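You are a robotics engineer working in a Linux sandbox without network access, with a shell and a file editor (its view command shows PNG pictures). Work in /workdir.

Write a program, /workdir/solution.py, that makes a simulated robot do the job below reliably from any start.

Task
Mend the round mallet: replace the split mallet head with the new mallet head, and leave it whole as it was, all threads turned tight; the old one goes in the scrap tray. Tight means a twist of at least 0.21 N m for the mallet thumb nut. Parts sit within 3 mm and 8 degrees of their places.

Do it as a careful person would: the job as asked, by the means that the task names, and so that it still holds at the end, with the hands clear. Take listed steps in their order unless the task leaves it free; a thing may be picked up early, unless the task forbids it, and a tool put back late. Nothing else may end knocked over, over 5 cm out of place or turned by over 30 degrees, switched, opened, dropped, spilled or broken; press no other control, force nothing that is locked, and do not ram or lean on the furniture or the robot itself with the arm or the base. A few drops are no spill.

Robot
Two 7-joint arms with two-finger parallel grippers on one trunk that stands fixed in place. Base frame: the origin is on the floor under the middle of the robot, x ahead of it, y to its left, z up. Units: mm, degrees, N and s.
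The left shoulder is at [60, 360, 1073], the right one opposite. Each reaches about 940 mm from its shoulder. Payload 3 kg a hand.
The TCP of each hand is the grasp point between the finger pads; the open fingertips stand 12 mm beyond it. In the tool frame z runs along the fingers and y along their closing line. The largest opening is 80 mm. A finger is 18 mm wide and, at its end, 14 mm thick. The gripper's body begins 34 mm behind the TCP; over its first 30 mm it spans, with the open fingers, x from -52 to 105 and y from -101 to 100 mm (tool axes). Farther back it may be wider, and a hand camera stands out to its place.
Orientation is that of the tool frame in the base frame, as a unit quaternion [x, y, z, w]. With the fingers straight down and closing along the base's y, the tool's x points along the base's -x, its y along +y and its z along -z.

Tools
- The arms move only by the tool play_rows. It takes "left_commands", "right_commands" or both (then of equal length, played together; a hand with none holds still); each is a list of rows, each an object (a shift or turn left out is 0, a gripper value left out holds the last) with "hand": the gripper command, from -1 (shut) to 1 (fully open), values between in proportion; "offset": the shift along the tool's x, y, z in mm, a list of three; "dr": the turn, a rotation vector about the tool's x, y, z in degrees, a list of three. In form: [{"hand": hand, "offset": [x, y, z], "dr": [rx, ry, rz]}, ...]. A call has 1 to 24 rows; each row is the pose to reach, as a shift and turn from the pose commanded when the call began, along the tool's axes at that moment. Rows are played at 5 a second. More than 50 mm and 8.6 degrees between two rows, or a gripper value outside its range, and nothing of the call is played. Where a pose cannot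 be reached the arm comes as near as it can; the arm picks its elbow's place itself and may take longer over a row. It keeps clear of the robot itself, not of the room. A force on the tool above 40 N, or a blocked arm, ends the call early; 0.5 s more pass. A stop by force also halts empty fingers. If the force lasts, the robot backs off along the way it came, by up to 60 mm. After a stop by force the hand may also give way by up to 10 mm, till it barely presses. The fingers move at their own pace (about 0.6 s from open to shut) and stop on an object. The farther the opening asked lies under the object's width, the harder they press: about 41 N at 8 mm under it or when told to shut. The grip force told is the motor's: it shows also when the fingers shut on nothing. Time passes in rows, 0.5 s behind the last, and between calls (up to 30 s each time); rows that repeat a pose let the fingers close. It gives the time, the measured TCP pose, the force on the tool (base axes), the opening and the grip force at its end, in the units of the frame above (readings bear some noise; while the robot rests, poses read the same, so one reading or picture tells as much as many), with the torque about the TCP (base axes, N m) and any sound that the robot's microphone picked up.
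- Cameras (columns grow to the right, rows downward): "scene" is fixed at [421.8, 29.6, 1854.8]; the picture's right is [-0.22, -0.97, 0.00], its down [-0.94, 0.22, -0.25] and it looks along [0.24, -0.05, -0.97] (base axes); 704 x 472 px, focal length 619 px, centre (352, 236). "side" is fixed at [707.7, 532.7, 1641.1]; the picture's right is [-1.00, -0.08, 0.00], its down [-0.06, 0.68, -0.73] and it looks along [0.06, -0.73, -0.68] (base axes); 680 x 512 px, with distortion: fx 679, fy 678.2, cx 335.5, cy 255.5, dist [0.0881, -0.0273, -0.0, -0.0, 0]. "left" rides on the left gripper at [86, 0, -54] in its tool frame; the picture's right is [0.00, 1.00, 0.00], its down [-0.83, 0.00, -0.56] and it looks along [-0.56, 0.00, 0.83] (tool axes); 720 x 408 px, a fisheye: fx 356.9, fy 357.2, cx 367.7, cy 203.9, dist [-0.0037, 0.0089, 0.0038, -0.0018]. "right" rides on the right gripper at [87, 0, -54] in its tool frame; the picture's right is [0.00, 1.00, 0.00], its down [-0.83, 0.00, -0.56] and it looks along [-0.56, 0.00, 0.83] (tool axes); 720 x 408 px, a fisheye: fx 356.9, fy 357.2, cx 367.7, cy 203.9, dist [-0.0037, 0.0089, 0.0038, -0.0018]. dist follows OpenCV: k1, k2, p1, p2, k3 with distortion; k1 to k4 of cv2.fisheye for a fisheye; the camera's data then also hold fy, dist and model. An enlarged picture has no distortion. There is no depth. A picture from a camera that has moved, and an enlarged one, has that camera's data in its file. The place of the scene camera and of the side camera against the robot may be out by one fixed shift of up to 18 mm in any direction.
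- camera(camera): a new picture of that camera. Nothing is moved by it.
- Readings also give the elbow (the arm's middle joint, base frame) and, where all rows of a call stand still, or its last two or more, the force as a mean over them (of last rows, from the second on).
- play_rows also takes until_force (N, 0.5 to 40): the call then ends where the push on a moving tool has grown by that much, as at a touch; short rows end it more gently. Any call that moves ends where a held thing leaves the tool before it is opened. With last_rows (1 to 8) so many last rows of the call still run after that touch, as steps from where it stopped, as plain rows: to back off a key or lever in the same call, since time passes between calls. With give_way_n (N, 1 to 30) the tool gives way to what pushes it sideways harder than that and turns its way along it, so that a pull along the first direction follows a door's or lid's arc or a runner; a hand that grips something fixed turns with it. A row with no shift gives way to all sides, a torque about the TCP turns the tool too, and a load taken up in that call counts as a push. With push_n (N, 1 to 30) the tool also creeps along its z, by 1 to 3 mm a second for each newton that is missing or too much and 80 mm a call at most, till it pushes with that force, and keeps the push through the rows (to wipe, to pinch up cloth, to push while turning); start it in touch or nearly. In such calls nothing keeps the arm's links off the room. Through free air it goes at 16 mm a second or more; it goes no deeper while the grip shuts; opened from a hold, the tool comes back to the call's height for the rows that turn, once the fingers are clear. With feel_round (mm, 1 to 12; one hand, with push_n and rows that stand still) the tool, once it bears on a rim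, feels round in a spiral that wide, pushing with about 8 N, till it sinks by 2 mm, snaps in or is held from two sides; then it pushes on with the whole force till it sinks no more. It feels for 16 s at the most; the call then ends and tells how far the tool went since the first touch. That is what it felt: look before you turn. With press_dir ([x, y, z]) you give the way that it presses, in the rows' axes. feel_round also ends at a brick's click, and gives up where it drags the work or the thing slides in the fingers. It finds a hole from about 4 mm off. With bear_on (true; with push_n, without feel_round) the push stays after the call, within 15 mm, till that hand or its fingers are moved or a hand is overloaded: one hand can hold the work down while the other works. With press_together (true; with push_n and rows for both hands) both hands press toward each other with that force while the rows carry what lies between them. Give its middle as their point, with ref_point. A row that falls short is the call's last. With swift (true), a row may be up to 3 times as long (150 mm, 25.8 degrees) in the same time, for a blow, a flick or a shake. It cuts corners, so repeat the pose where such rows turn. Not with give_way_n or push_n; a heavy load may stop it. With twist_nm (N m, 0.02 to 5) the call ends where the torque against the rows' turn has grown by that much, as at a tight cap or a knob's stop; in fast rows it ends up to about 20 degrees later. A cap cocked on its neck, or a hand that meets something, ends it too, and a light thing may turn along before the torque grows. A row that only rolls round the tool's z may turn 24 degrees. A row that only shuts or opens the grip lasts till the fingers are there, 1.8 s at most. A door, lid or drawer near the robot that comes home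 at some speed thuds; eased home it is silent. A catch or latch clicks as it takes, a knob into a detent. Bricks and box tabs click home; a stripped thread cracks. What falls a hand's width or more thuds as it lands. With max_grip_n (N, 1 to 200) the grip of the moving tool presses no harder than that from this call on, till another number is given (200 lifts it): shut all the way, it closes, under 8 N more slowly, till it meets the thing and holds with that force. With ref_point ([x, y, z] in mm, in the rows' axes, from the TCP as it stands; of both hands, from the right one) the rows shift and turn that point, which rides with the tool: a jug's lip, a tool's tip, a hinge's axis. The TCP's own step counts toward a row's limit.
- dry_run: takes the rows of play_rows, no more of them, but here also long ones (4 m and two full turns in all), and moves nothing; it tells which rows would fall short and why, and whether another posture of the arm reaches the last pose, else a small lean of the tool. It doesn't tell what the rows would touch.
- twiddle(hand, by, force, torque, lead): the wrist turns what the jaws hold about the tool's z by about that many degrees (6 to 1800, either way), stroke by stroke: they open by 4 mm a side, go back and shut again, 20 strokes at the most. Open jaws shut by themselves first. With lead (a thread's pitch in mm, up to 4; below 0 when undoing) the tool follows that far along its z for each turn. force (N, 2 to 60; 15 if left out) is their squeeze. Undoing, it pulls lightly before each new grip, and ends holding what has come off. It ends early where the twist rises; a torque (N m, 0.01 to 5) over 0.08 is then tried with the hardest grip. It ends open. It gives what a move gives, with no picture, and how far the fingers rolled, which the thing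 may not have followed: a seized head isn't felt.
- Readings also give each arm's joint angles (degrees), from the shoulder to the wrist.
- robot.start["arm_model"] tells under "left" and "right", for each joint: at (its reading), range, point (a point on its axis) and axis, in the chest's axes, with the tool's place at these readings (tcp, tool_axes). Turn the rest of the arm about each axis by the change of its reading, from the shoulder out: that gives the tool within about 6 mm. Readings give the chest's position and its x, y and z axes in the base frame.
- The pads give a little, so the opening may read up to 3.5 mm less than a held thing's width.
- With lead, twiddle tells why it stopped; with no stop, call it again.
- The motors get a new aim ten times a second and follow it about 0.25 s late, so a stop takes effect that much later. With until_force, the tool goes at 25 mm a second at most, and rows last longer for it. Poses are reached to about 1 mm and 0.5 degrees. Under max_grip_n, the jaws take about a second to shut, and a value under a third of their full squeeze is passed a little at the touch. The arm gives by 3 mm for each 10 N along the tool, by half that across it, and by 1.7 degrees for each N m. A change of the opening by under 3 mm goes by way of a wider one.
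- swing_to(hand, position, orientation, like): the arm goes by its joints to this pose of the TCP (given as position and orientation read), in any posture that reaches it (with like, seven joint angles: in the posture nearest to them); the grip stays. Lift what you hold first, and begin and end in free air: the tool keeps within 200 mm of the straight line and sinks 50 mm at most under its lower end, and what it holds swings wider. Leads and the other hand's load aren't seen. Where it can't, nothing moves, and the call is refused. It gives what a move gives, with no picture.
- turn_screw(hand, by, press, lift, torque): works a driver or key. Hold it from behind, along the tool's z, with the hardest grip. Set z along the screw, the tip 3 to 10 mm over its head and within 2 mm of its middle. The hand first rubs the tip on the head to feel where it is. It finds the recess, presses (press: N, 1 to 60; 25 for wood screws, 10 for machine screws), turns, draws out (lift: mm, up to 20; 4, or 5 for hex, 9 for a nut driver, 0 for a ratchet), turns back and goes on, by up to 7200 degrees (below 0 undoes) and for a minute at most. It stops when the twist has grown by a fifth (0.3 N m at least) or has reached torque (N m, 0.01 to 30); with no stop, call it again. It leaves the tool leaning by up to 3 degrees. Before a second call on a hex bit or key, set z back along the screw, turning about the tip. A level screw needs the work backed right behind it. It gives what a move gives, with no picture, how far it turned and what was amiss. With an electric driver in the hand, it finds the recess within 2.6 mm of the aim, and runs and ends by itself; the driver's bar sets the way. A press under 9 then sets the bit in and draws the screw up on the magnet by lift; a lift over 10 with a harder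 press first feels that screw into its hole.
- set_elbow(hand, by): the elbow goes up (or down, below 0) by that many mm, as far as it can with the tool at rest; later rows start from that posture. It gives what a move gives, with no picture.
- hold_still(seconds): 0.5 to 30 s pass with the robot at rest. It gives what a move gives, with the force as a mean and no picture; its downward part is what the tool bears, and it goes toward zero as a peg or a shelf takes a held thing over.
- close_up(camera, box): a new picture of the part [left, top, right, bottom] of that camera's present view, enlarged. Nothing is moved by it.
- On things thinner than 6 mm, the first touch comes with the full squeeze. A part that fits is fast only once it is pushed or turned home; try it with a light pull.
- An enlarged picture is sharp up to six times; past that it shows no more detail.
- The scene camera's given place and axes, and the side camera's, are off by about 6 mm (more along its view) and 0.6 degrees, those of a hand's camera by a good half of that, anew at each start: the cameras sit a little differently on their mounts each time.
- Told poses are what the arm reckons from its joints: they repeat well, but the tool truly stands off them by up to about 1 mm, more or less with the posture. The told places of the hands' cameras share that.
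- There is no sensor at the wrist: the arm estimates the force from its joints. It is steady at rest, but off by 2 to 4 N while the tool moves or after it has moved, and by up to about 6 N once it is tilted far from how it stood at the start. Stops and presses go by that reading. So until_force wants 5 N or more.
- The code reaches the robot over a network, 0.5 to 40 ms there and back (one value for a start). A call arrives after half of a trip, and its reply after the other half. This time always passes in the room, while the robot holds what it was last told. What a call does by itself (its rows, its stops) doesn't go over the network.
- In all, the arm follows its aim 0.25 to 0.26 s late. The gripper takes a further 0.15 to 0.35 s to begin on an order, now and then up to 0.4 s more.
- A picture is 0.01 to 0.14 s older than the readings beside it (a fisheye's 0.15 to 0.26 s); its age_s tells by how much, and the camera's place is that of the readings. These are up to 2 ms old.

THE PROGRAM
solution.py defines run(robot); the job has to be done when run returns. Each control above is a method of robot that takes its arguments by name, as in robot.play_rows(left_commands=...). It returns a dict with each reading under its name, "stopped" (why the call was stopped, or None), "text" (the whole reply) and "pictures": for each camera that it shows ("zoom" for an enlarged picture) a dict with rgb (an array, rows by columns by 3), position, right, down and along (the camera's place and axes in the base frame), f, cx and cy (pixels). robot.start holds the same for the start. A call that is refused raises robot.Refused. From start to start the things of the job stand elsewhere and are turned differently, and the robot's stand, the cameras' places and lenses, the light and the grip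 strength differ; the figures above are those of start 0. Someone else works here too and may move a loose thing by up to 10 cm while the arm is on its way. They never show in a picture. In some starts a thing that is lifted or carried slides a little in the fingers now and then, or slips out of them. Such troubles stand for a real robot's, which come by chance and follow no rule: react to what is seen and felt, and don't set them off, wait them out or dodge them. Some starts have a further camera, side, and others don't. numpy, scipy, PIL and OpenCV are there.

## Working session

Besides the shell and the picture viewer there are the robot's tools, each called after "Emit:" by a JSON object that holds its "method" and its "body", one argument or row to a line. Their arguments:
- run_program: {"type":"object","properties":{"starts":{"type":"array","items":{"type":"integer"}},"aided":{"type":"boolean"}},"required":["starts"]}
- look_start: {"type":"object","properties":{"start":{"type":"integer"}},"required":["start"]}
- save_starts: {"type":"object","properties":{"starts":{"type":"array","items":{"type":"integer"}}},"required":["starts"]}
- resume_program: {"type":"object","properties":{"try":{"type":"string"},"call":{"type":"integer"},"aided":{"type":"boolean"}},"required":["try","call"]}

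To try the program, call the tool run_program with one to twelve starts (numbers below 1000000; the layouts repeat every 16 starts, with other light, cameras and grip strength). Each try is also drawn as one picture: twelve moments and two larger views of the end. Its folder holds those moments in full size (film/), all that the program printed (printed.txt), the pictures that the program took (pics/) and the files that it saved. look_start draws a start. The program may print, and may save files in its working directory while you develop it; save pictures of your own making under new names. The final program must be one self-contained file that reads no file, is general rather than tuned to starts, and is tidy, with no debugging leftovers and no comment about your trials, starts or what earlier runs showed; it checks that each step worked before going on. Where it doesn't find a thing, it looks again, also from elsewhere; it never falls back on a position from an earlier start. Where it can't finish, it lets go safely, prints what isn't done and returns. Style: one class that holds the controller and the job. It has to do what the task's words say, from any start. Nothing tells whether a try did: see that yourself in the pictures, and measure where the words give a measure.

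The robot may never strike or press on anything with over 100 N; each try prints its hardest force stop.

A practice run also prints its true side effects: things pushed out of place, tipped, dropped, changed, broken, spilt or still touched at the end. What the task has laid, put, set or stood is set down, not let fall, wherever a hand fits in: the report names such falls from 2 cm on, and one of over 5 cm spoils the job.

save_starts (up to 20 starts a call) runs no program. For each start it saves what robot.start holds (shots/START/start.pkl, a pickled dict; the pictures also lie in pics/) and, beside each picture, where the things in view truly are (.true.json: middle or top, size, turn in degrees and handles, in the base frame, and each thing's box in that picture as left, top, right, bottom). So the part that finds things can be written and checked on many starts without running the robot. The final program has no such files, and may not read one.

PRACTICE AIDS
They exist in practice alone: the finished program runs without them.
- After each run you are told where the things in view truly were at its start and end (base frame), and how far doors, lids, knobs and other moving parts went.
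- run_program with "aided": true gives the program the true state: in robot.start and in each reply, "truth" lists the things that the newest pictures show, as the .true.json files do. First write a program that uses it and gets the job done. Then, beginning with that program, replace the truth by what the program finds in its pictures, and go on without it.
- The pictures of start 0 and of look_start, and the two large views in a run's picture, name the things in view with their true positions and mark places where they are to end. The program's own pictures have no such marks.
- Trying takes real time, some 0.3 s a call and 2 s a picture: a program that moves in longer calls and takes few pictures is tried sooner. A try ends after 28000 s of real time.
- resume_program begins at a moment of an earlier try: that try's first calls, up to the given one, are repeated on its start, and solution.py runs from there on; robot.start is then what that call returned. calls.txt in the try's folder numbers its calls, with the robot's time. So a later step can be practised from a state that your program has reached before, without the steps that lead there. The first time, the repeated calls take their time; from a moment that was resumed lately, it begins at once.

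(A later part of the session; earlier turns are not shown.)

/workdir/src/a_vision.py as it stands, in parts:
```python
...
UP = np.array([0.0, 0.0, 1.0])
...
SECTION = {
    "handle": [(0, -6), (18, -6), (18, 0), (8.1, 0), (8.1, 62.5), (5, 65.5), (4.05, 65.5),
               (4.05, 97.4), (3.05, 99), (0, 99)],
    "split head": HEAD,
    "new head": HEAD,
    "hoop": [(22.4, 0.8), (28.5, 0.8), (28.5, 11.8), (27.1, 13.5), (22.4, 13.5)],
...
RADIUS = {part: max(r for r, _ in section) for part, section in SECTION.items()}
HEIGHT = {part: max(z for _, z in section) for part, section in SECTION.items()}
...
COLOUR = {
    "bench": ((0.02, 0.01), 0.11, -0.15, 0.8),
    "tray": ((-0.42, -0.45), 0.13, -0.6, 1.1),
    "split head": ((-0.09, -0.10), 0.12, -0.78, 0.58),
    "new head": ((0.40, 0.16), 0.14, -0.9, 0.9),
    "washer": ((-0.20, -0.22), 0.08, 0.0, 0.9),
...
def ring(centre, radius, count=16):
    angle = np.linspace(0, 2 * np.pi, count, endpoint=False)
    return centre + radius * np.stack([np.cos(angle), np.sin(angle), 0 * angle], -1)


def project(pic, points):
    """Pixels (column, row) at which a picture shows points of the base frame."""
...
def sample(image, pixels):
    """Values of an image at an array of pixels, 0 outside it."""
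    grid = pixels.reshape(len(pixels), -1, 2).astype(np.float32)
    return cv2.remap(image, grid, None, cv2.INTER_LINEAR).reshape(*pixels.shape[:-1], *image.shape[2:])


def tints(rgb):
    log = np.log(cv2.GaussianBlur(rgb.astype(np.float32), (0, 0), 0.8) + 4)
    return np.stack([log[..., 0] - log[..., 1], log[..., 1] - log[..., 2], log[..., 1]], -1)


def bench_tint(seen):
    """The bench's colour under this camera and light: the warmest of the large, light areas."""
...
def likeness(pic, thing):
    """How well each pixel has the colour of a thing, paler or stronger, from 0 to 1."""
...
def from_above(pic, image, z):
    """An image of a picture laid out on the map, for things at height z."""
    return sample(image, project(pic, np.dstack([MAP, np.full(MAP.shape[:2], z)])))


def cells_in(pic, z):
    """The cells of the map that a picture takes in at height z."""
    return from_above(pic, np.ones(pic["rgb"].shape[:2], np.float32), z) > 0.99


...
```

Emit:
{"method": "run_program", "body": {
  "starts": [125,130,131,132,133,134,135,136,137,138,139,143],
  "aided": true
}}

```text
start 125: the program ran to its end; ended at 560 s after 297 calls; force stops 0; side effects: none; picture: runs/031_start125/film.png
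truly, at the start (base frame, mm): new mallet head middle [761.0, -72.0, 886.0], turned 163.0 degrees; brass hoop middle [615.0, -80.0, 1031.0], turned -90.0 degrees; crown washer middle [615.0, -80.0, 1044.0], turned -90.0 degrees; mallet thumb nut middle [615.0, -80.0, 1057.0], turned -90.0 degrees; split mallet head middle [615.0, -80.0, 1002.0], turned -90.0 degrees; mallet scrap top [830.0, -203.0, 854.0], turned -90.0 degrees; mallet handle middle [615.0, -80.0, 961.0], turned -90.0 degrees
truly, at the end (base frame, mm): new mallet head middle [615.0, -80.0, 1002.0], turned 151.0 degrees; brass hoop middle [616.0, -80.0, 1031.0], turned -85.0 degrees; crown washer middle [615.0, -80.0, 1044.0], turned -92.0 degrees; mallet thumb nut middle [615.0, -80.0, 1057.0], turned 112.0 degrees; split mallet head middle [834.0, -207.0, 890.0], turned -104.0 degrees; mallet scrap top [830.0, -203.0, 854.0], turned -90.0 degrees
Trying again: stopped in row 14 (left hand): the held thing left the tool; the commanded pose is now the measured one.
Trying again: stopped in row 14 (left hand): the held thing left the tool; the commanded pose is now the measured one.
Done: the mallet has its new head and a tight nut, and the split head is in the tray.

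start 130: the program ran to its end; ended at 438 s after 240 calls; force stops 0; side effects: none; picture: runs/031_start130/film.png
truly, at the start (base frame, mm): new mallet head middle [745.0, 4.0, 886.0], turned -178.0 degrees; brass hoop middle [615.0, -130.0, 1031.0], turned -90.0 degrees; crown washer middle [615.0, -130.0, 1044.0], turned -90.0 degrees; mallet thumb nut middle [615.0, -130.0, 1057.0], turned -90.0 degrees; split mallet head middle [615.0, -130.0, 1002.0], turned -90.0 degrees; mallet scrap top [830.0, -253.0, 854.0], turned -90.0 degrees; mallet handle middle [615.0, -130.0, 961.0], turned -90.0 degrees
truly, at the end (base frame, mm): new mallet head middle [615.0, -131.0, 1002.0], turned 173.0 degrees; brass hoop middle [615.0, -131.0, 1031.0], turned -107.0 degrees; crown washer middle [615.0, -131.0, 1044.0], turned -122.0 degrees; mallet thumb nut middle [615.0, -130.0, 1057.0], turned 68.0 degrees; split mallet head middle [837.0, -252.0, 890.0], turned -119.0 degrees; mallet scrap top [830.0, -253.0, 854.0], turned -90.0 degrees
Done: the mallet has its new head and a tight nut, and the split head is in the tray.

start 131: the program ran to its end; ended at 487 s after 258 calls; force stops 0; side effects: none; picture: runs/031_start131/film.png
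truly, at the start (base frame, mm): new mallet head middle [663.0, 101.0, 886.0], turned -48.0 degrees; brass hoop middle [565.0, -30.0, 1031.0], turned -90.0 degrees; crown washer middle [565.0, -30.0, 1044.0], turned -90.0 degrees; mallet thumb nut middle [565.0, -30.0, 1057.0], turned -90.0 degrees; split mallet head middle [565.0, -30.0, 1002.0], turned -90.0 degrees; mallet scrap top [718.0, -74.0, 854.0], turned 173.0 degrees; mallet handle middle [565.0, -30.0, 961.0], turned -90.0 degrees
truly, at the end (base frame, mm): new mallet head middle [565.0, -30.0, 1002.0], turned -64.0 degrees; brass hoop middle [564.0, -29.0, 1031.0], turned -92.0 degrees; crown washer middle [564.0, -30.0, 1044.0], turned -93.0 degrees; mallet thumb nut middle [565.0, -30.0, 1057.0], turned -68.0 degrees; split mallet head middle [721.0, -81.0, 890.0], turned -99.0 degrees; mallet scrap top [718.0, -74.0, 854.0], turned 173.0 degrees
Done: the mallet has its new head and a tight nut, and the split head is in the tray.

start 132: the program ran to its end; ended at 268 s after 119 calls; force stops 0; side effects: none; picture: runs/031_start132/film.png
truly, at the start (base frame, mm): new mallet head middle [556.0, -28.0, 886.0], turned 84.0 degrees; brass hoop middle [565.0, -130.0, 1031.0], turned -90.0 degrees; crown washer middle [565.0, -130.0, 1044.0], turned -90.0 degrees; mallet thumb nut middle [565.0, -130.0, 1057.0], turned -90.0 degrees; split mallet head middle [565.0, -130.0, 1002.0], turned -90.0 degrees; mallet scrap top [753.0, -128.0, 854.0], turned 140.0 degrees; mallet handle middle [565.0, -130.0, 961.0], turned -90.0 degrees
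truly, at the end (base frame, mm): new mallet head middle [556.0, -28.0, 886.0], turned 84.0 degrees; brass hoop middle [565.0, -130.0, 1031.0], turned -88.0 degrees; crown washer middle [565.0, -130.0, 1044.0], turned -88.0 degrees; mallet thumb nut middle [626.0, -260.0, 857.0], turned -27.0 degrees; split mallet head middle [565.0, -130.0, 1002.0], turned -88.0 degrees; mallet scrap top [753.0, -128.0, 854.0], turned 140.0 degrees
truly, parts that move: right side bench drawer slides from 0 (shut) to 385 (open) mm: 0 at the start, 0 to 0 on the way, 0 at the end
Trying again: the washer is not where it was.
Trying again: the washer is not where it was.
Trying again: the washer is not where it was.
Trying again: the washer is not where it was.
Trying again: the washer is not where it was.
Stopped: the washer is not where it was. Not done: take the washer off, take the hoop off, put the split head in the tray, put the new head on, put the hoop on, put the washer on, screw the nut tight, check the tray.

start 133: the program ran to its end; ended at 492 s after 261 calls; force stops 0; side effects: none; picture: runs/031_start133/film.png
truly, at the start (base frame, mm): new mallet head middle [579.0, 108.0, 886.0], turned 167.0 degrees; brass hoop middle [565.0, -30.0, 1031.0], turned -90.0 degrees; crown washer middle [565.0, -30.0, 1044.0], turned -90.0 degrees; mallet thumb nut middle [565.0, -30.0, 1057.0], turned -90.0 degrees; split mallet head middle [565.0, -30.0, 1002.0], turned -90.0 degrees; mallet scrap top [693.0, -73.0, 854.0], turned 7.0 degrees; mallet handle middle [565.0, -30.0, 961.0], turned -90.0 degrees; scrap tray middle [693.0, -73.0, 865.0], turned 7.0 degrees
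truly, at the end (base frame, mm): new mallet head middle [565.0, -30.0, 1002.0], turned 152.0 degrees; brass hoop middle [566.0, -31.0, 1031.0], turned -92.0 degrees; crown washer middle [565.0, -31.0, 1044.0], turned -106.0 degrees; mallet thumb nut middle [565.0, -30.0, 1057.0], turned -42.0 degrees; split mallet head middle [698.0, -71.0, 890.0], turned -98.0 degrees; mallet scrap top [693.0, -73.0, 854.0], turned 7.0 degrees
Done: the mallet has its new head and a tight nut, and the split head is in the tray.

start 134: the program ran to its end; ended at 507 s after 277 calls; force stops 0; side effects: none; picture: runs/031_start134/film.png
truly, at the start (base frame, mm): new mallet head middle [786.0, 8.0, 886.0], turned -168.0 degrees; brass hoop middle [615.0, -130.0, 1031.0], turned -90.0 degrees; crown washer middle [615.0, -130.0, 1044.0], turned -90.0 degrees; mallet thumb nut middle [615.0, -130.0, 1057.0], turned -90.0 degrees; split mallet head middle [615.0, -130.0, 1002.0], turned -90.0 degrees; mallet scrap top [830.0, -253.0, 854.0], turned -90.0 degrees; mallet handle middle [615.0, -130.0, 961.0], turned -90.0 degrees
truly, at the end (base frame, mm): new mallet head middle [615.0, -130.0, 1002.0], turned -160.0 degrees; brass hoop middle [615.0, -130.0, 1031.0], turned -91.0 degrees; crown washer middle [615.0, -130.0, 1044.0], turned -121.0 degrees; mallet thumb nut middle [615.0, -130.0, 1057.0], turned 59.0 degrees; split mallet head middle [838.0, -249.0, 890.0], turned -120.0 degrees; mallet scrap top [830.0, -253.0, 854.0], turned -90.0 degrees
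Trying again: the washer is not in the fingers as it should be.
Trying again: the washer is not in the fingers as it should be.
Done: the mallet has its new head and a tight nut, and the split head is in the tray.

start 135: the program ran to its end; ended at 608 s after 312 calls; force stops 0; side effects: none; picture: runs/031_start135/film.png
truly, at the start (base frame, mm): new mallet head middle [681.0, -131.0, 886.0], turned 133.0 degrees; brass hoop middle [565.0, -30.0, 1031.0], turned -90.0 degrees; crown washer middle [565.0, -30.0, 1044.0], turned -90.0 degrees; mallet thumb nut middle [565.0, -30.0, 1057.0], turned -90.0 degrees; split mallet head middle [565.0, -30.0, 1002.0], turned -90.0 degrees; mallet scrap top [789.0, 105.0, 854.0], turned 13.0 degrees; mallet handle middle [565.0, -30.0, 961.0], turned -90.0 degrees
truly, at the end (base frame, mm): new mallet head middle [565.0, -30.0, 1002.0], turned 143.0 degrees; brass hoop middle [565.0, -30.0, 1031.0], turned 148.0 degrees; crown washer middle [565.0, -30.0, 1044.0], turned -101.0 degrees; mallet thumb nut middle [565.0, -30.0, 1057.0], turned 111.0 degrees; split mallet head middle [793.0, 108.0, 890.0], turned -56.0 degrees; mallet scrap top [789.0, 105.0, 854.0], turned 13.0 degrees
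Trying again: stopped in row 12 (left hand): the held thing left the tool; the commanded pose is now the measured one.
Trying again: stopped in row 11 (right hand): the held thing left the tool; the commanded pose is now the measured one.
Done: the mallet has its new head and a tight nut, and the split head is in the tray.

start 136: the program ran to its end; ended at 464 s after 239 calls; force stops 0; side effects: none; picture: runs/031_start136/film.png
truly, at the start (base frame, mm): new mallet head middle [686.0, 48.0, 886.0], turned -82.0 degrees; brass hoop middle [615.0, -80.0, 1031.0], turned -90.0 degrees; crown washer middle [615.0, -80.0, 1044.0], turned -90.0 degrees; mallet thumb nut middle [615.0, -80.0, 1057.0], turned -90.0 degrees; split mallet head middle [615.0, -80.0, 1002.0], turned -90.0 degrees; mallet scrap top [826.0, -81.0, 854.0], turned 20.0 degrees; mallet handle middle [615.0, -80.0, 961.0], turned -90.0 degrees
truly, at the end (base frame, mm): new mallet head middle [678.0, 47.0, 886.0], turned -162.0 degrees; brass hoop middle [725.0, 366.0, 857.0], turned -49.0 degrees; crown washer middle [799.0, 266.0, 856.0], turned -57.0 degrees; mallet thumb nut middle [626.0, 290.0, 857.0], turned -14.0 degrees; split mallet head middle [829.0, -83.0, 890.0], turned -125.0 degrees; mallet scrap top [826.0, -81.0, 854.0], turned 20.0 degrees
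truly, parts that move: right side bench drawer slides from 0 (shut) to 385 (open) mm: 0 at the start, 0 to 0 on the way, 0 at the end
Trying again: stopped in row 16 (right hand): the held thing left the tool; the commanded pose is now the measured one.
Trying again: stopped in row 9 (right hand): the held thing left the tool; the commanded pose is now the measured one.
Trying again: stopped in row 10 (left hand): the held thing left the tool; the commanded pose is now the measured one.
Trying again: the arm does not reach its pose.
Trying again: the arm does not reach its pose.
Trying again: the arm does not reach its pose.
Trying again: the arm does not reach its pose.
Stopped: the arm does not reach its pose. Not done: put the new head on, put the hoop on, put the washer on, screw the nut tight, check the tray.

start 137: the program ran to its end; ended at 415 s after 247 calls; force stops 0; side effects: mallet nut on the floor; picture: runs/031_start137/film.png
truly, at the start (base frame, mm): new mallet head middle [732.0, 135.0, 886.0], turned 167.0 degrees; brass hoop middle [565.0, -30.0, 1031.0], turned -90.0 degrees; crown washer middle [565.0, -30.0, 1044.0], turned -90.0 degrees; mallet thumb nut middle [565.0, -30.0, 1057.0], turned -90.0 degrees; split mallet head middle [565.0, -30.0, 1002.0], turned -90.0 degrees; mallet scrap top [694.0, -30.0, 854.0], turned -156.0 degrees; mallet handle middle [565.0, -30.0, 961.0], turned -90.0 degrees; large carving blank middle [980.0, 170.0, 1470.0], turned 111.0 degrees
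truly, at the end (base frame, mm): new mallet head middle [732.0, 135.0, 886.0], turned 167.0 degrees; brass hoop middle [565.0, -30.0, 1031.0], turned -90.0 degrees; crown washer middle [565.0, -30.0, 1044.0], turned -90.0 degrees; mallet thumb nut middle [378.0, 126.0, 7.0], turned -73.0 degrees; split mallet head middle [565.0, -30.0, 1002.0], turned -90.0 degrees; mallet scrap top [694.0, -30.0, 854.0], turned -156.0 degrees
Trying again: stopped in row 1 (right hand): the held thing left the tool; the commanded pose is now the measured one.
Trying again: the nut is not where it was.
Trying again: the nut is not where it was.
Trying again: the nut is not where it was.
Trying again: no hand can get at the nut.
Stopped: no hand can get at the nut. Not done: take the nut off, take the washer off, take the hoop off, put the split head in the tray, put the new head on, put the hoop on, put the washer on, screw the nut tight, check the tray.

start 138: the program ran to its end; ended at 716 s after 392 calls; force stops 0; side effects: none; picture: runs/031_start138/film.png
truly, at the start (base frame, mm): new mallet head middle [639.0, 42.0, 886.0], turned 105.0 degrees; brass hoop middle [565.0, 20.0, 1031.0], turned -90.0 degrees; crown washer middle [565.0, 20.0, 1044.0], turned -90.0 degrees; mallet thumb nut middle [565.0, 20.0, 1057.0], turned -90.0 degrees; split mallet head middle [565.0, 20.0, 1002.0], turned -90.0 degrees; mallet scrap top [765.0, 72.0, 854.0], turned -8.0 degrees; mallet handle middle [565.0, 20.0, 961.0], turned -90.0 degrees
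truly, at the end (base frame, mm): new mallet head middle [565.0, 20.0, 1002.0], turned 113.0 degrees; brass hoop middle [566.0, 20.0, 1031.0], turned -77.0 degrees; crown washer middle [565.0, 20.0, 1044.0], turned -92.0 degrees; mallet thumb nut middle [565.0, 20.0, 1057.0], turned -69.0 degrees; split mallet head middle [773.0, 71.0, 890.0], turned -34.0 degrees; mallet scrap top [765.0, 72.0, 854.0], turned -8.0 degrees
Trying again: stopped in row 2 (left hand): the held thing left the tool; the commanded pose is now the measured one.
Trying again: the nut is not in the fingers as it should be.
Trying again: stopped in row 8 (left hand): the held thing left the tool; the commanded pose is now the measured one.
Trying again: stopped in row 8 (left hand): the held thing left the tool; the commanded pose is now the measured one.
Trying again: stopped in row 8 (left hand): the held thing left the tool; the commanded pose is now the measured one.
Trying again: stopped in row 14 (left hand): the held thing left the tool; the commanded pose is now the measured one.
Trying again: stopped in row 8 (left hand): the held thing left the tool; the commanded pose is now the measured one.
Done: the mallet has its new head and a tight nut, and the split head is in the tray.

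start 139: the program ran to its end; ended at 769 s after 433 calls; force stops 0; side effects: none; picture: runs/031_start139/film.png
truly, at the start (base frame, mm): new mallet head middle [738.0, 135.0, 886.0], turned 121.0 degrees; brass hoop middle [615.0, 20.0, 1031.0], turned -90.0 degrees; crown washer middle [615.0, 20.0, 1044.0], turned -90.0 degrees; mallet thumb nut middle [615.0, 20.0, 1057.0], turned -90.0 degrees; split mallet head middle [615.0, 20.0, 1002.0], turned -90.0 degrees; mallet scrap top [763.0, -26.0, 854.0], turned 84.0 degrees; mallet handle middle [615.0, 20.0, 961.0], turned -90.0 degrees
truly, at the end (base frame, mm): new mallet head middle [615.0, 20.0, 1002.0], turned 91.0 degrees; brass hoop middle [615.0, 20.0, 1031.0], turned -102.0 degrees; crown washer middle [615.0, 20.0, 1044.0], turned -96.0 degrees; mallet thumb nut middle [615.0, 20.0, 1057.0], turned 165.0 degrees; split mallet head middle [767.0, -24.0, 890.0], turned -97.0 degrees; mallet scrap top [763.0, -26.0, 854.0], turned 84.0 degrees
Trying again: stopped in row 7 (left hand): the held thing left the tool; the commanded pose is now the measured one.
Trying again: the split head does not stand where it was put.
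Trying again: the split head is not where it was.
Trying again: no hand can get at the split head.
Trying again: the split head is not where it was.
Trying again: stopped in row 14 (left hand): the held thing left the tool; the commanded pose is now the measured one.
Done: the mallet has its new head and a tight nut, and the split head is in the tray.

start 143: the program ran to its end; ended at 491 s after 265 calls; force stops 0; side effects: none; picture: runs/031_start143/film.png
truly, at the start (base frame, mm): new mallet head middle [586.0, 76.0, 886.0], turned 51.0 degrees; brass hoop middle [565.0, -30.0, 1031.0], turned -90.0 degrees; crown washer middle [565.0, -30.0, 1044.0], turned -90.0 degrees; mallet thumb nut middle [565.0, -30.0, 1057.0], turned -90.0 degrees; split mallet head middle [565.0, -30.0, 1002.0], turned -90.0 degrees; mallet scrap top [746.0, -21.0, 854.0], turned 78.0 degrees; mallet handle middle [565.0, -30.0, 961.0], turned -90.0 degrees
truly, at the end (base frame, mm): new mallet head middle [566.0, -30.0, 1002.0], turned 55.0 degrees; brass hoop middle [566.0, -31.0, 1031.0], turned -92.0 degrees; crown washer middle [566.0, -30.0, 1044.0], turned -110.0 degrees; mallet thumb nut middle [565.0, -30.0, 1057.0], turned -29.0 degrees; split mallet head middle [745.0, -20.0, 890.0], turned -35.0 degrees; mallet scrap top [746.0, -21.0, 854.0], turned 78.0 degrees
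truly, parts that move: right side bench drawer slides from 0 (shut) to 385 (open) mm: 0 at the start, 0 to 0 on the way, 0 at the end
Trying again: the washer is not where it was.
Done: the mallet has its new head and a tight nut, and the split head is in the tray.
```

```bash
cd /workdir && python dev/slips.py 'runs/031_*' | cut -c10-165 | sed 's/stopped in row//; s/the held thing.*/SLIP/; s/  */ /g'; sed -n '/> transfer washer/,$p' runs/031_start132/trace.txt | cut -c1-150 | sed 's/\[(newhea.*//' | head -22
```

```text
125 hoop mallet hand 396 from mallet z1110 lands 395 from mallet, 0 from hand, z850 tilt 0 | carry 14 (left hand): SLIP
125 washer mallet hand 149 from mallet z1110 lands 152 from mallet, 5 from hand, z850 tilt 0 | carry 14 (left hand): SLIP
132 washer bench hand 0 from mallet z1111 lands 0 from mallet, 0 from hand, z1038 tilt 0 | pick the washer is not where it was')
132 washer bench hand 1 from mallet z1111 lands 0 from mallet, 1 from hand, z1038 tilt 0 | pick the washer is not where it was')
132 washer bench hand 0 from mallet z1111 lands 0 from mallet, 0 from hand, z1038 tilt 0 | pick the washer is not where it was')
132 washer bench hand 2 from mallet z1111 lands 0 from mallet, 2 from hand, z1038 tilt 0 | pick the washer is not where it was')
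132 washer bench hand 1 from mallet z1111 lands 0 from mallet, 1 from hand, z1038 tilt 0 | pick the washer is not where it was')
134 washer bench hand 628 from mallet z0 lands 171 from mallet, 625 from hand, z895 tilt 0 | set_down the washer is not in the fingers as it should be
134 washer bench hand 628 from mallet z0 lands 171 from mallet, 626 from hand, z895 tilt 0 | set_down the washer is not in the fingers as it should be
135 hoop bench hand 322 from mallet z1110 lands 217 from mallet, 145 from hand, z850 tilt 180 | carry 12 (left hand): SLIP
135 nut mallet hand 156 from mallet z1031 lands 219 from mallet, 72 from hand, z850 tilt 180 | carry 11 (right hand): SLIP
136 nut bench hand 134 from mallet z1109 lands 102 from mallet, 31 from hand, z850 tilt 0 | carry 16 (right hand): SLIP
136 nut bench hand 102 from mallet z1007 lands 122 from mallet, 41 from hand, z850 tilt 180 | carry 9 (right hand): SLIP
136 new head mallet hand 145 from mallet z1078 lands 176 from mallet, 46 from hand, z846 tilt 85 | carry 10 (left hand): SLIP
136 new head mallet hand 620 from mallet z0 | hand_over the arm does not reach its pose')
136 new head mallet hand 620 from mallet z0 | hand_over the arm does not reach its pose')
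136 new head mallet hand 620 from mallet z0 | hand_over the arm does not reach its pose')
136 new head mallet hand 620 from mallet z0 | hand_over the arm does not reach its pose')
137 nut bench hand 1 from mallet z1110 lands 243 from mallet, 242 from hand, z0 tilt 180 | carry 1 (right hand): SLIP
137 nut bench hand 159 from mallet z906 lands 243 from mallet, 191 from hand, z0 tilt 180 | pick the nut is not where it was')
137 nut bench hand 201 from mallet z906 lands 243 from mallet, 406 from hand, z0 tilt 180 | pick the nut is not where it was')
137 nut bench hand 193 from mallet z906 lands 243 from mallet, 425 from hand, z0 tilt 180 | pick the nut is not where it was')
137 nut bench hand 269 from mallet z1242 lands 243 from mallet, 470 from hand, z0 tilt 180 | pick no hand can get at the nut')
138 nut bench hand 0 from mallet z1110 lands 0 from mallet, 0 from hand, z1057 tilt 0 | carry 2 (left hand): SLIP
138 nut bench hand 144 from mallet z908 lands 146 from mallet, 1 from hand, z850 tilt 0 | set_down the nut is not in the fingers as it should be'
138 washer mallet hand 339 from mallet z973 lands 339 from mallet, 0 from hand, z850 tilt 0 | carry 8 (left hand): SLIP
138 washer mallet hand 339 from mallet z973 lands 338 from mallet, 0 from hand, z850 tilt 0 | carry 8 (left hand): SLIP
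138 nut mallet hand 145 from mallet z988 lands 133 from mallet, 43 from hand, z850 tilt 180 | carry 8 (left hand): SLIP
138 nut mallet hand 132 from mallet z1107 lands 126 from mallet, 11 from hand, z850 tilt 180 | hand_over 14 (left hand): the held th
138 nut mallet hand 55 from mallet z1190 lands 90 from mallet, 52 from hand, z850 tilt 180 | hand_over 8 (left hand): the held thi
139 nut bench hand 369 from mallet z1018 lands 371 from mallet, 3 from hand, z850 tilt 0 | set_down 7 (left hand): SLIP
139 split head tray hand 158 from mallet z970 lands 158 from mallet, 0 from hand, z854 tilt 0 | set_down the split head does not stand where it was put
139 split head tray hand 159 from mallet z971 lands 158 from mallet, 1 from hand, z854 tilt 0 | pick the split head is not where it was')
139 split head tray hand 322 from mallet z1244 lands 158 from mallet, 333 from hand, z854 tilt 0 | pick no hand can get at the split head')
139 split head tray hand 159 from mallet z970 lands 158 from mallet, 1 from hand, z854 tilt 0 | pick the split head is not where it was')
139 hoop mallet hand 457 from mallet z1110 lands 457 from mallet, 1 from hand, z850 tilt 0 | carry 14 (left hand): SLIP
143 washer mallet hand 155 from mallet z906 lands 194 from mallet, 56 from hand, z850 tilt 0 | pick the washer is not where it was')
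 127.8  > transfer washer bench
 127.8   > pick washer bench
 127.8    > plan washer [ 565.  -130.1 1038. ] [0. 0. 1.] bench
 127.8    < plan (left,yaw-74/lean0.0)
 136.1    > calibrate
 136.1       set_elbow [ -2 -32 -16 122  -8  89 -16]
 141.6     pic#19 call 69 left wide 
 141.6     pic#20 call 70 left zoom 
 141.6     fit#20 4 [ 566.9 -126.9  967.8] d [2.  3.2 1.8] e0.65
 141.6     fit#20 4 [ 567.  -126.9  967.7] d [-7.   3.2  1.7] e0.65
 141.6     fit#20 4 [ 566.9 -126.9  967.8] d [-2.6 -4.6  1.8] e0.65
 141.6     fit#20 4 [ 566.9 -126.9  967.8] d [ 6.4 -4.6  1.8] e0.65
 141.6     fit#20 4 [ 567.  -126.9  967.7] d [11.   3.2  1.7] e0.65
 141.6     fit#20 4 [ 566.9 -126.9  967.8] d [ 6.5 10.9  1.8] e0.65
 141.6     fit#20 4 [ 566.9 -126.9  967.8] d [-2.5 11.   1.8] e0.65
 141.6     fit#20 4 [ 566.9 -126.9  967.8] d [-16.    3.2   1.8] e0.65
 141.6     fit#20 4 [ 566.9 -126.9  967.8] d [-13.6  -5.8   1.8] e0.65
 141.6     fit#20 4 [ 566.9 -126.9  967.8] d [ -7.  -12.4   1.8] e0.65
 141.6     fit#20 4 [ 566.9 -126.9  967.8] d [  1.9 -14.8   1.8] e0.65
 141.6     fit#20 4 [ 566.9 -126.9  967.8] d [ 10.9 -12.4   1.8] e0.65
 141.6     fit#20 4 [ 566.9 -126.9  967.8] d [17.5 -5.8  1.8] e0.65
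 141.6     fit#20 4 [ 566.9 -126.9  967.8] d [19.9  3.2  1.8] e0.65
```

```bash
cd /workdir && sed -n '/> transfer washer/,$p' runs/031_start132/trace.txt | cut -c1-150 | sed 's/\[(newhea.*//' | grep -A4 "> see_top" | head -14; echo; grep -B7 "!! set_down" runs/031_start134/trace.txt | cut -c1-200| sed 's/\[(newhea.*(crowas/(crowas/; s/(malnut.*//' | head -18; echo;  grep -B5 "!! set_down" runs/031_start138/trace.txt | cut -c1-200| sed 's/\[(newhea.*(malnut/(malnut/; s/(splhea.*//' | grep -B5 "not in the f"; echo; grep -B4 "!! set_down RuntimeError('the split" runs/031_start139/trace.txt | cut -c1-120
```

```text
 165.8    > see_top washer
 165.8     pic#22 call 79 left zoom 
 165.8     fit#22 1 [ 564.9 -129.5 1037.2] d [-0.1 -0.1 -0.8] e0.66
 165.8    < see_top False
 165.8       raised 0.00 collar [ 565.  -129.4  966. ]
--
 175.4    > see_top washer range(0, 31, 5)
 175.4     pic#23 call 83 right zoom 
 175.4     fit#23 1 [ 565.9 -130.3 1036.4] d [ 0.9 -0.8 -1.6] e0.63
 175.4     fit#23 1 [ 565.9 -130.3 1036.4] d [ 0.9 -0.9 -6.6] e0.63
 175.4     fit#23 1 [ 565.7 -130.4 1045.1] d [ 0.7 -1.  -2.9] e0.23
--
 185.6    > see_top washer
 185.6     pic#24 call 87 left zoom 

 156.9       set_elbow [ 21  40  30  58 -28  99 -35]
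 158.0     > look_round
 158.0      pic#21 call 81 right wide 
 158.0     < look_round False cpu1.1
 158.0    < carry [625.   40.  849.6] cpu1.2
 161.9    pic#22 call 83 right zoom (crowas,[625,41],895),
 161.9    fit#22 1 [624.8  41.3 894. ] d [-0.3  0.8 -0.6] tilt [-0.8  0.1] e0.44
 161.9    !! set_down RuntimeError('the washer is not in the fingers as it should be')
--
 165.0    > carry bench
 166.0     > look_round
 166.0      pic#23 call 86 right wide 
 166.0     < look_round False cpu1.2
 166.0    < carry [625.   40.  849.6] cpu1.3
 170.2    pic#24 call 88 right zoom (crowas,[624,41],895),
 170.2    fit#24 1 [623.9  41.4 893.9] d [-0.5  1.  -0.8] tilt [-0.7  0.3] e0.43
 170.2    !! set_down RuntimeError('the washer is not in the fingers as it should be')

 147.4      pic#18 call 74 left wide 
 147.4     < look_round False cpu1.1
 147.4    < carry [575.  165.  849.8] cpu1.2
 151.4    pic#19 call 76 left zoom (malnut,[575,166],850),
 151.4    fit#19 1 [573.9 165.  895.1] d [0. 0. 0.] tilt [-0.1  0.1] e0.00
 151.4    !! set_down RuntimeError('the nut is not in the fingers as it should be')

 280.8    > look_at right split head [767.5 -25.  854.2]
 280.8     pic#41 call 152 right zoom [(newhea,[738,135],850),(brahoo,[725,465],850),(crowas,[800,366],850),(malnut,[625
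 280.8     fit#41 1 [767.8 -24.5 853.6] d [ 0.3  0.5 -0.6] e0.47
 280.8    < look_at (0.47,None)
 280.8    !! set_down RuntimeError('the split head does not stand where it was put')
```

```bash
cd /workdir && grep -n "pic#1[89] \|pic#22 " runs/031_start132/trace.txt | cut -c1-80; grep -n "camera\|close_up" runs/031_start132/calls.txt | sed -n '17,23p' | cut -c1-100; grep "pic#3[89] \|pic#41 " runs/031_start139/trace.txt | cut -c1-70; ls runs/031_start132/pics | grep png | sed -n '20,27p' | tr '\n' ' '; ls runs/031_start139/pics | grep png | sed -n '40,46p' | tr '\n' ' '
```

```text
118: 127.8     pic#18 call 64 right zoom [(newhea,[556,-28],850),(brahoo,[565,-1
128: 141.6     pic#19 call 69 left wide 
174: 165.8     pic#22 call 79 left zoom [(newhea,[556,-28],850),(brahoo,[565,-13
59:59 120.5 s close_up
64:64 127.8 s close_up
69:69 141.6 s camera
70:70 141.6 s close_up
73:73 149.5 s close_up
79:79 165.8 s close_up
83:83 175.5 s close_up
 265.0     pic#38 call 142 right zoom [(newhea,[738,135],850),(brahoo,
 268.9      pic#39 call 145 right wide 
 280.8     pic#41 call 152 right zoom [(newhea,[738,135],850),(brahoo,
072_zoom.png 074_zoom.png 080_zoom.png 086_left.png 087_zoom.png 091_zoom.png 098_zoom.png 103_zoom.png 157_zoom.png 164_zoom.png 170_zoom.png 173_right.png 175_zoom.png 181_zoom.png 188_zoom.png 
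```

```bash
cd /workdir && cat > /tmp/t2.py <<'EOF'
import glob,json,pickle
exec(open('src/a_vision.py').read())
np.set_printoptions(precision=2,suppress=True,linewidth=200)
ims=[]
for d,w,z,part,foot in [('runs/031_start132','086_left','098_zoom','washer',[564.9,-129.5,1037.2]),('runs/031_start139','173_right','181_zoom','split head',[767.8,-24.5,853.6])]:
    st=pickle.load(open(sorted(glob.glob(d+'/state*.pkl'))[0],'rb')); room=st['room'].astype(float); cam=w.split('_')[1]
    def load(n,base):
        p=json.load(open(f'{d}/pics/{n}.json')); p=p.get('camera',p) if isinstance(p.get('camera'),dict) else p
        pic=dict(base); pic.update({k:np.array(v) if isinstance(v,list) else v for k,v in p.items()}); pic['rgb']=cv2.imread(f'{d}/pics/{n}.png')[:,:,::-1]; return pic
    W=load(w,st['lens'][cam]); Z=load(z,{}); print(list(Z))
    t=tints(W['rgb']); T=bench_tint(from_above(W,t,850.)[(room>10)&cells_in(W,850.)]); print('tint',T,'whole',bench_tint(t),'start',st['tint'][cam])
    Z['tints']=tints(Z['rgb'])-T
    pts=np.array(foot)+ring(HEIGHT[part]/2*UP,(SECTION[part][-1][0]+RADIUS[part])/2,24)+3*UP
    px=project(Z,pts); print(part,COLOUR[part],np.median(sample(Z['tints'],px),0),sample(likeness(Z,part),px).mean())
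    im=Z['rgb'][:,:,::-1].copy()
    for u in px: cv2.circle(im,(int(u[0]),int(u[1])),3,(0,255,0),-1)
    ims.append(np.hstack([cv2.resize(W['rgb'][:,:,::-1],(600,340)),cv2.resize(im,(340,340))]))
cv2.imwrite('dev/o.png',np.vstack(ims))
EOF
python /tmp/t2.py
```

```text
['position', 'right', 'down', 'along', 'f', 'cx', 'cy', 'age_s', 'rgb']
tint [0.03 0.03 5.48] whole [0.22 0.26 5.24] start [0.21 0.25 5.29]
washer ((-0.2, -0.22), 0.08, 0.0, 0.9) [-0.02 -0.03  0.07] 0.054044873
['position', 'right', 'down', 'along', 'f', 'cx', 'cy', 'age_s', 'rgb']
tint [0.17 0.19 5.27] whole [0.18 0.18 5.22] start [0.19 0.19 5.11]
split head ((-0.09, -0.1), 0.12, -0.78, 0.58) [ 0.01  0.01 -1.41] 0.1883731
```

View /workdir/dev/o.png

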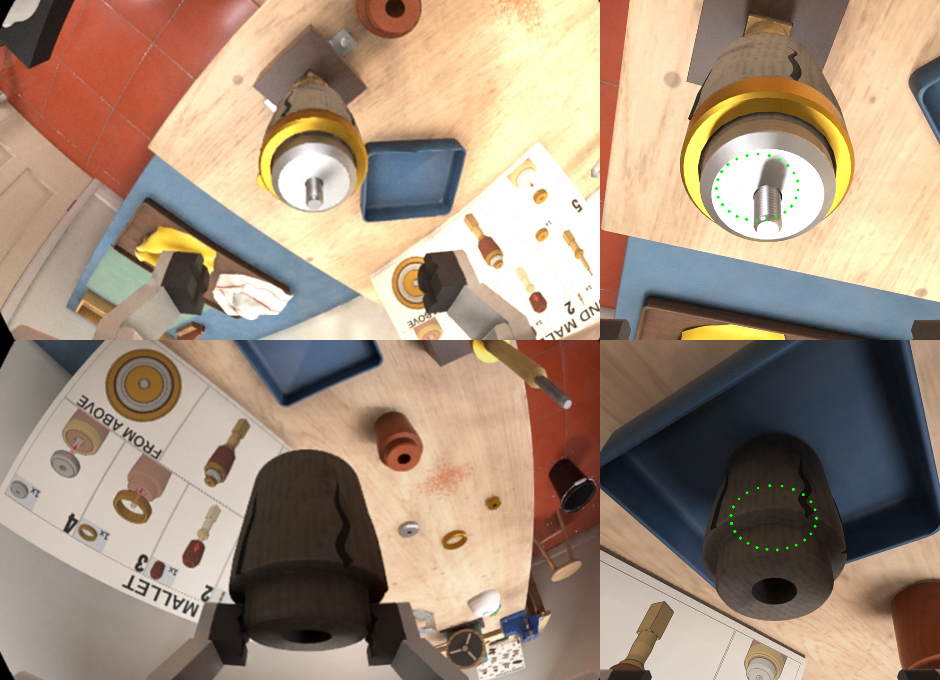

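```bash
cd /workdir && grep -n "" runs/031_start136/trace.txt | sed -n '/> recover new head/,$p' | grep -v "fit#" | cut -c1-200 | sed 's/,(brahoo.*//' | sed -n '12,42p'
```

```text
504: 387.4     > look_at scene new head [695.   50.  849.8]
505: 387.4      pic#55 call 200 scene zoom [(newhea,[732,52],846,85)
520: 387.4     < look_at (0.19,None) cpu1.6
521: 387.4     > look_at scene new head [765.   52.5 849.8]
522: 387.4      pic#56 call 201 scene zoom [(newhea,[732,52],846,85)
537: 387.4     < look_at (0.25,None) cpu1.6
538: 387.4     > look_at scene new head [682.5 172.5 849.8]
539: 387.4      pic#57 call 202 scene zoom [(newhea,[732,52],846,85)
554: 387.4     < look_at (0.23,None) cpu1.6
555: 387.4   > pick new head mallet
556: 387.4    > plan new head [694.9  47.7 876.4] [1.  0.1 0. ] mallet
557: 387.4    < plan (left,yaw5/lean0.0)
558: 399.6    > look_round
559: 399.6     pic#58 call 205 left wide 
560: 399.6    < look_round False cpu1.3
561: 403.6    > look_at left new head [730.7  51.  849.8]
562: 403.6     pic#59 call 207 left zoom [(newhea,[732,52],846,85)
577: 403.6    < look_at (0.44,([696.8  48.2 874.7],[1.  0.1 0.1])) cpu1.7
578: 406.2    > feel_to [732.5  51.5 877.6] yaw6/lean0.2
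579: 408.6      play l 9 {'until_force': 7} [732.4  52.  877.4] F [1.5 1.2 1.2] Tz 0.0 w 75.6 g 0.1 q [ 11  48  18  77 -16  57  38] 
580: 410.2     play l 1  [732.4  52.  877.3] F [1.6 1.  1.3] Tz 0.04 w 55.9 g 35.6 q [ 11  48  18  77 -16  57  38] 
581: 410.2   > hand_over
582: 420.3    !! hand_over RuntimeError('the arm does not reach its pose')
583: 420.3   > recover new head
584: 420.3   > hand_over
585: 424.6    !! hand_over RuntimeError('the arm does not reach its pose')
586: 424.6   > recover new head
587: 424.6   > hand_over
588: 429.0    !! hand_over RuntimeError('the arm does not reach its pose')
589: 429.0   > recover new head
590: 429.0   > hand_over
```

```bash
cd /workdir && sed -n '209,222p' runs/031_start136/calls.txt | cut -c1-200; ls dev; grep -h "play\|swing\|set_elbow" runs/031_start136/trace.txt | tail -4 | cut -c1-220; python - <<'EOF'
import pickle,numpy as np,glob
st=pickle.load(open(sorted(glob.glob('runs/031_start136/state*.pkl'))[0],'rb')); print(st['shoulder'])
EOF
```

```text
209 408.6 s play_rows
210 410.2 s play_rows
211 413.5 s play_rows
212 416.8 s play_rows
213 418.1 s play_rows
214 418.9 s play_rows
215 420.3 s play_rows
216 421.2 s play_rows
217 422.6 s play_rows
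218 423.3 s play_rows
219 424.6 s play_rows
220 425.5 s play_rows
221 426.9 s play_rows
222 427.7 s play_rows
arm.py
b1.py
b2.py
base.py
bt2.py
c1.py
c2.pkl
c2.py
c3.py
c4.py
cam.py
data.py
dz.py
e1.py
e2.py
ed.py
lib.py
m_left0.png
m_left1.png
m_right0.png
m_right1.png
m_scene0.png
m_scene1.png
m_side0.png
m_side1.png
mont.py
o.png
p1.py
p2.py
p3.py
p4.pkl
p4.py
p5.pkl
p5.py
psheet.py
s1.py
s2.py
sheet.py
slips.py
t1.py
t2.py
t2b.py
t3.py
t4.py
t5.py
top.py
tw.py
v1.py
v2.py
v3.py
vis.py
x1.py
x2.py
x3.py
x4.py
x5.py
x6.py
x7.py
x8.py
x9.py
 452.4     play l 21 {'until_force': 7} [665.9  40.3 965. ] F [ 1.4 -1.  -1.6] Tz -0.16 w 54.0 g 30.2 q [ -33   47   60  108   41   35 -112] 
 455.1     play l 21 {'until_force': 7} [665.   39.5 932.6] F [ 1.8 -1.8  1.5] Tz -0.09 w 54.0 g 30.3 q [ -36   58   63  107   44   35 -121] 
 456.2    play l 1  [665.3  40.1 933.1] F [1.1 0.4 4.2] Tz -0.02 w 75.2 g 0.1 q [ -36   58   63  107   44   35 -121] 
 458.7    set_elbow [ -23   24   44  105   69   58 -116]
{'left': array([  60. ,  360.1, 1073. ]), 'right': array([  60. , -359.9, 1073. ])}
```

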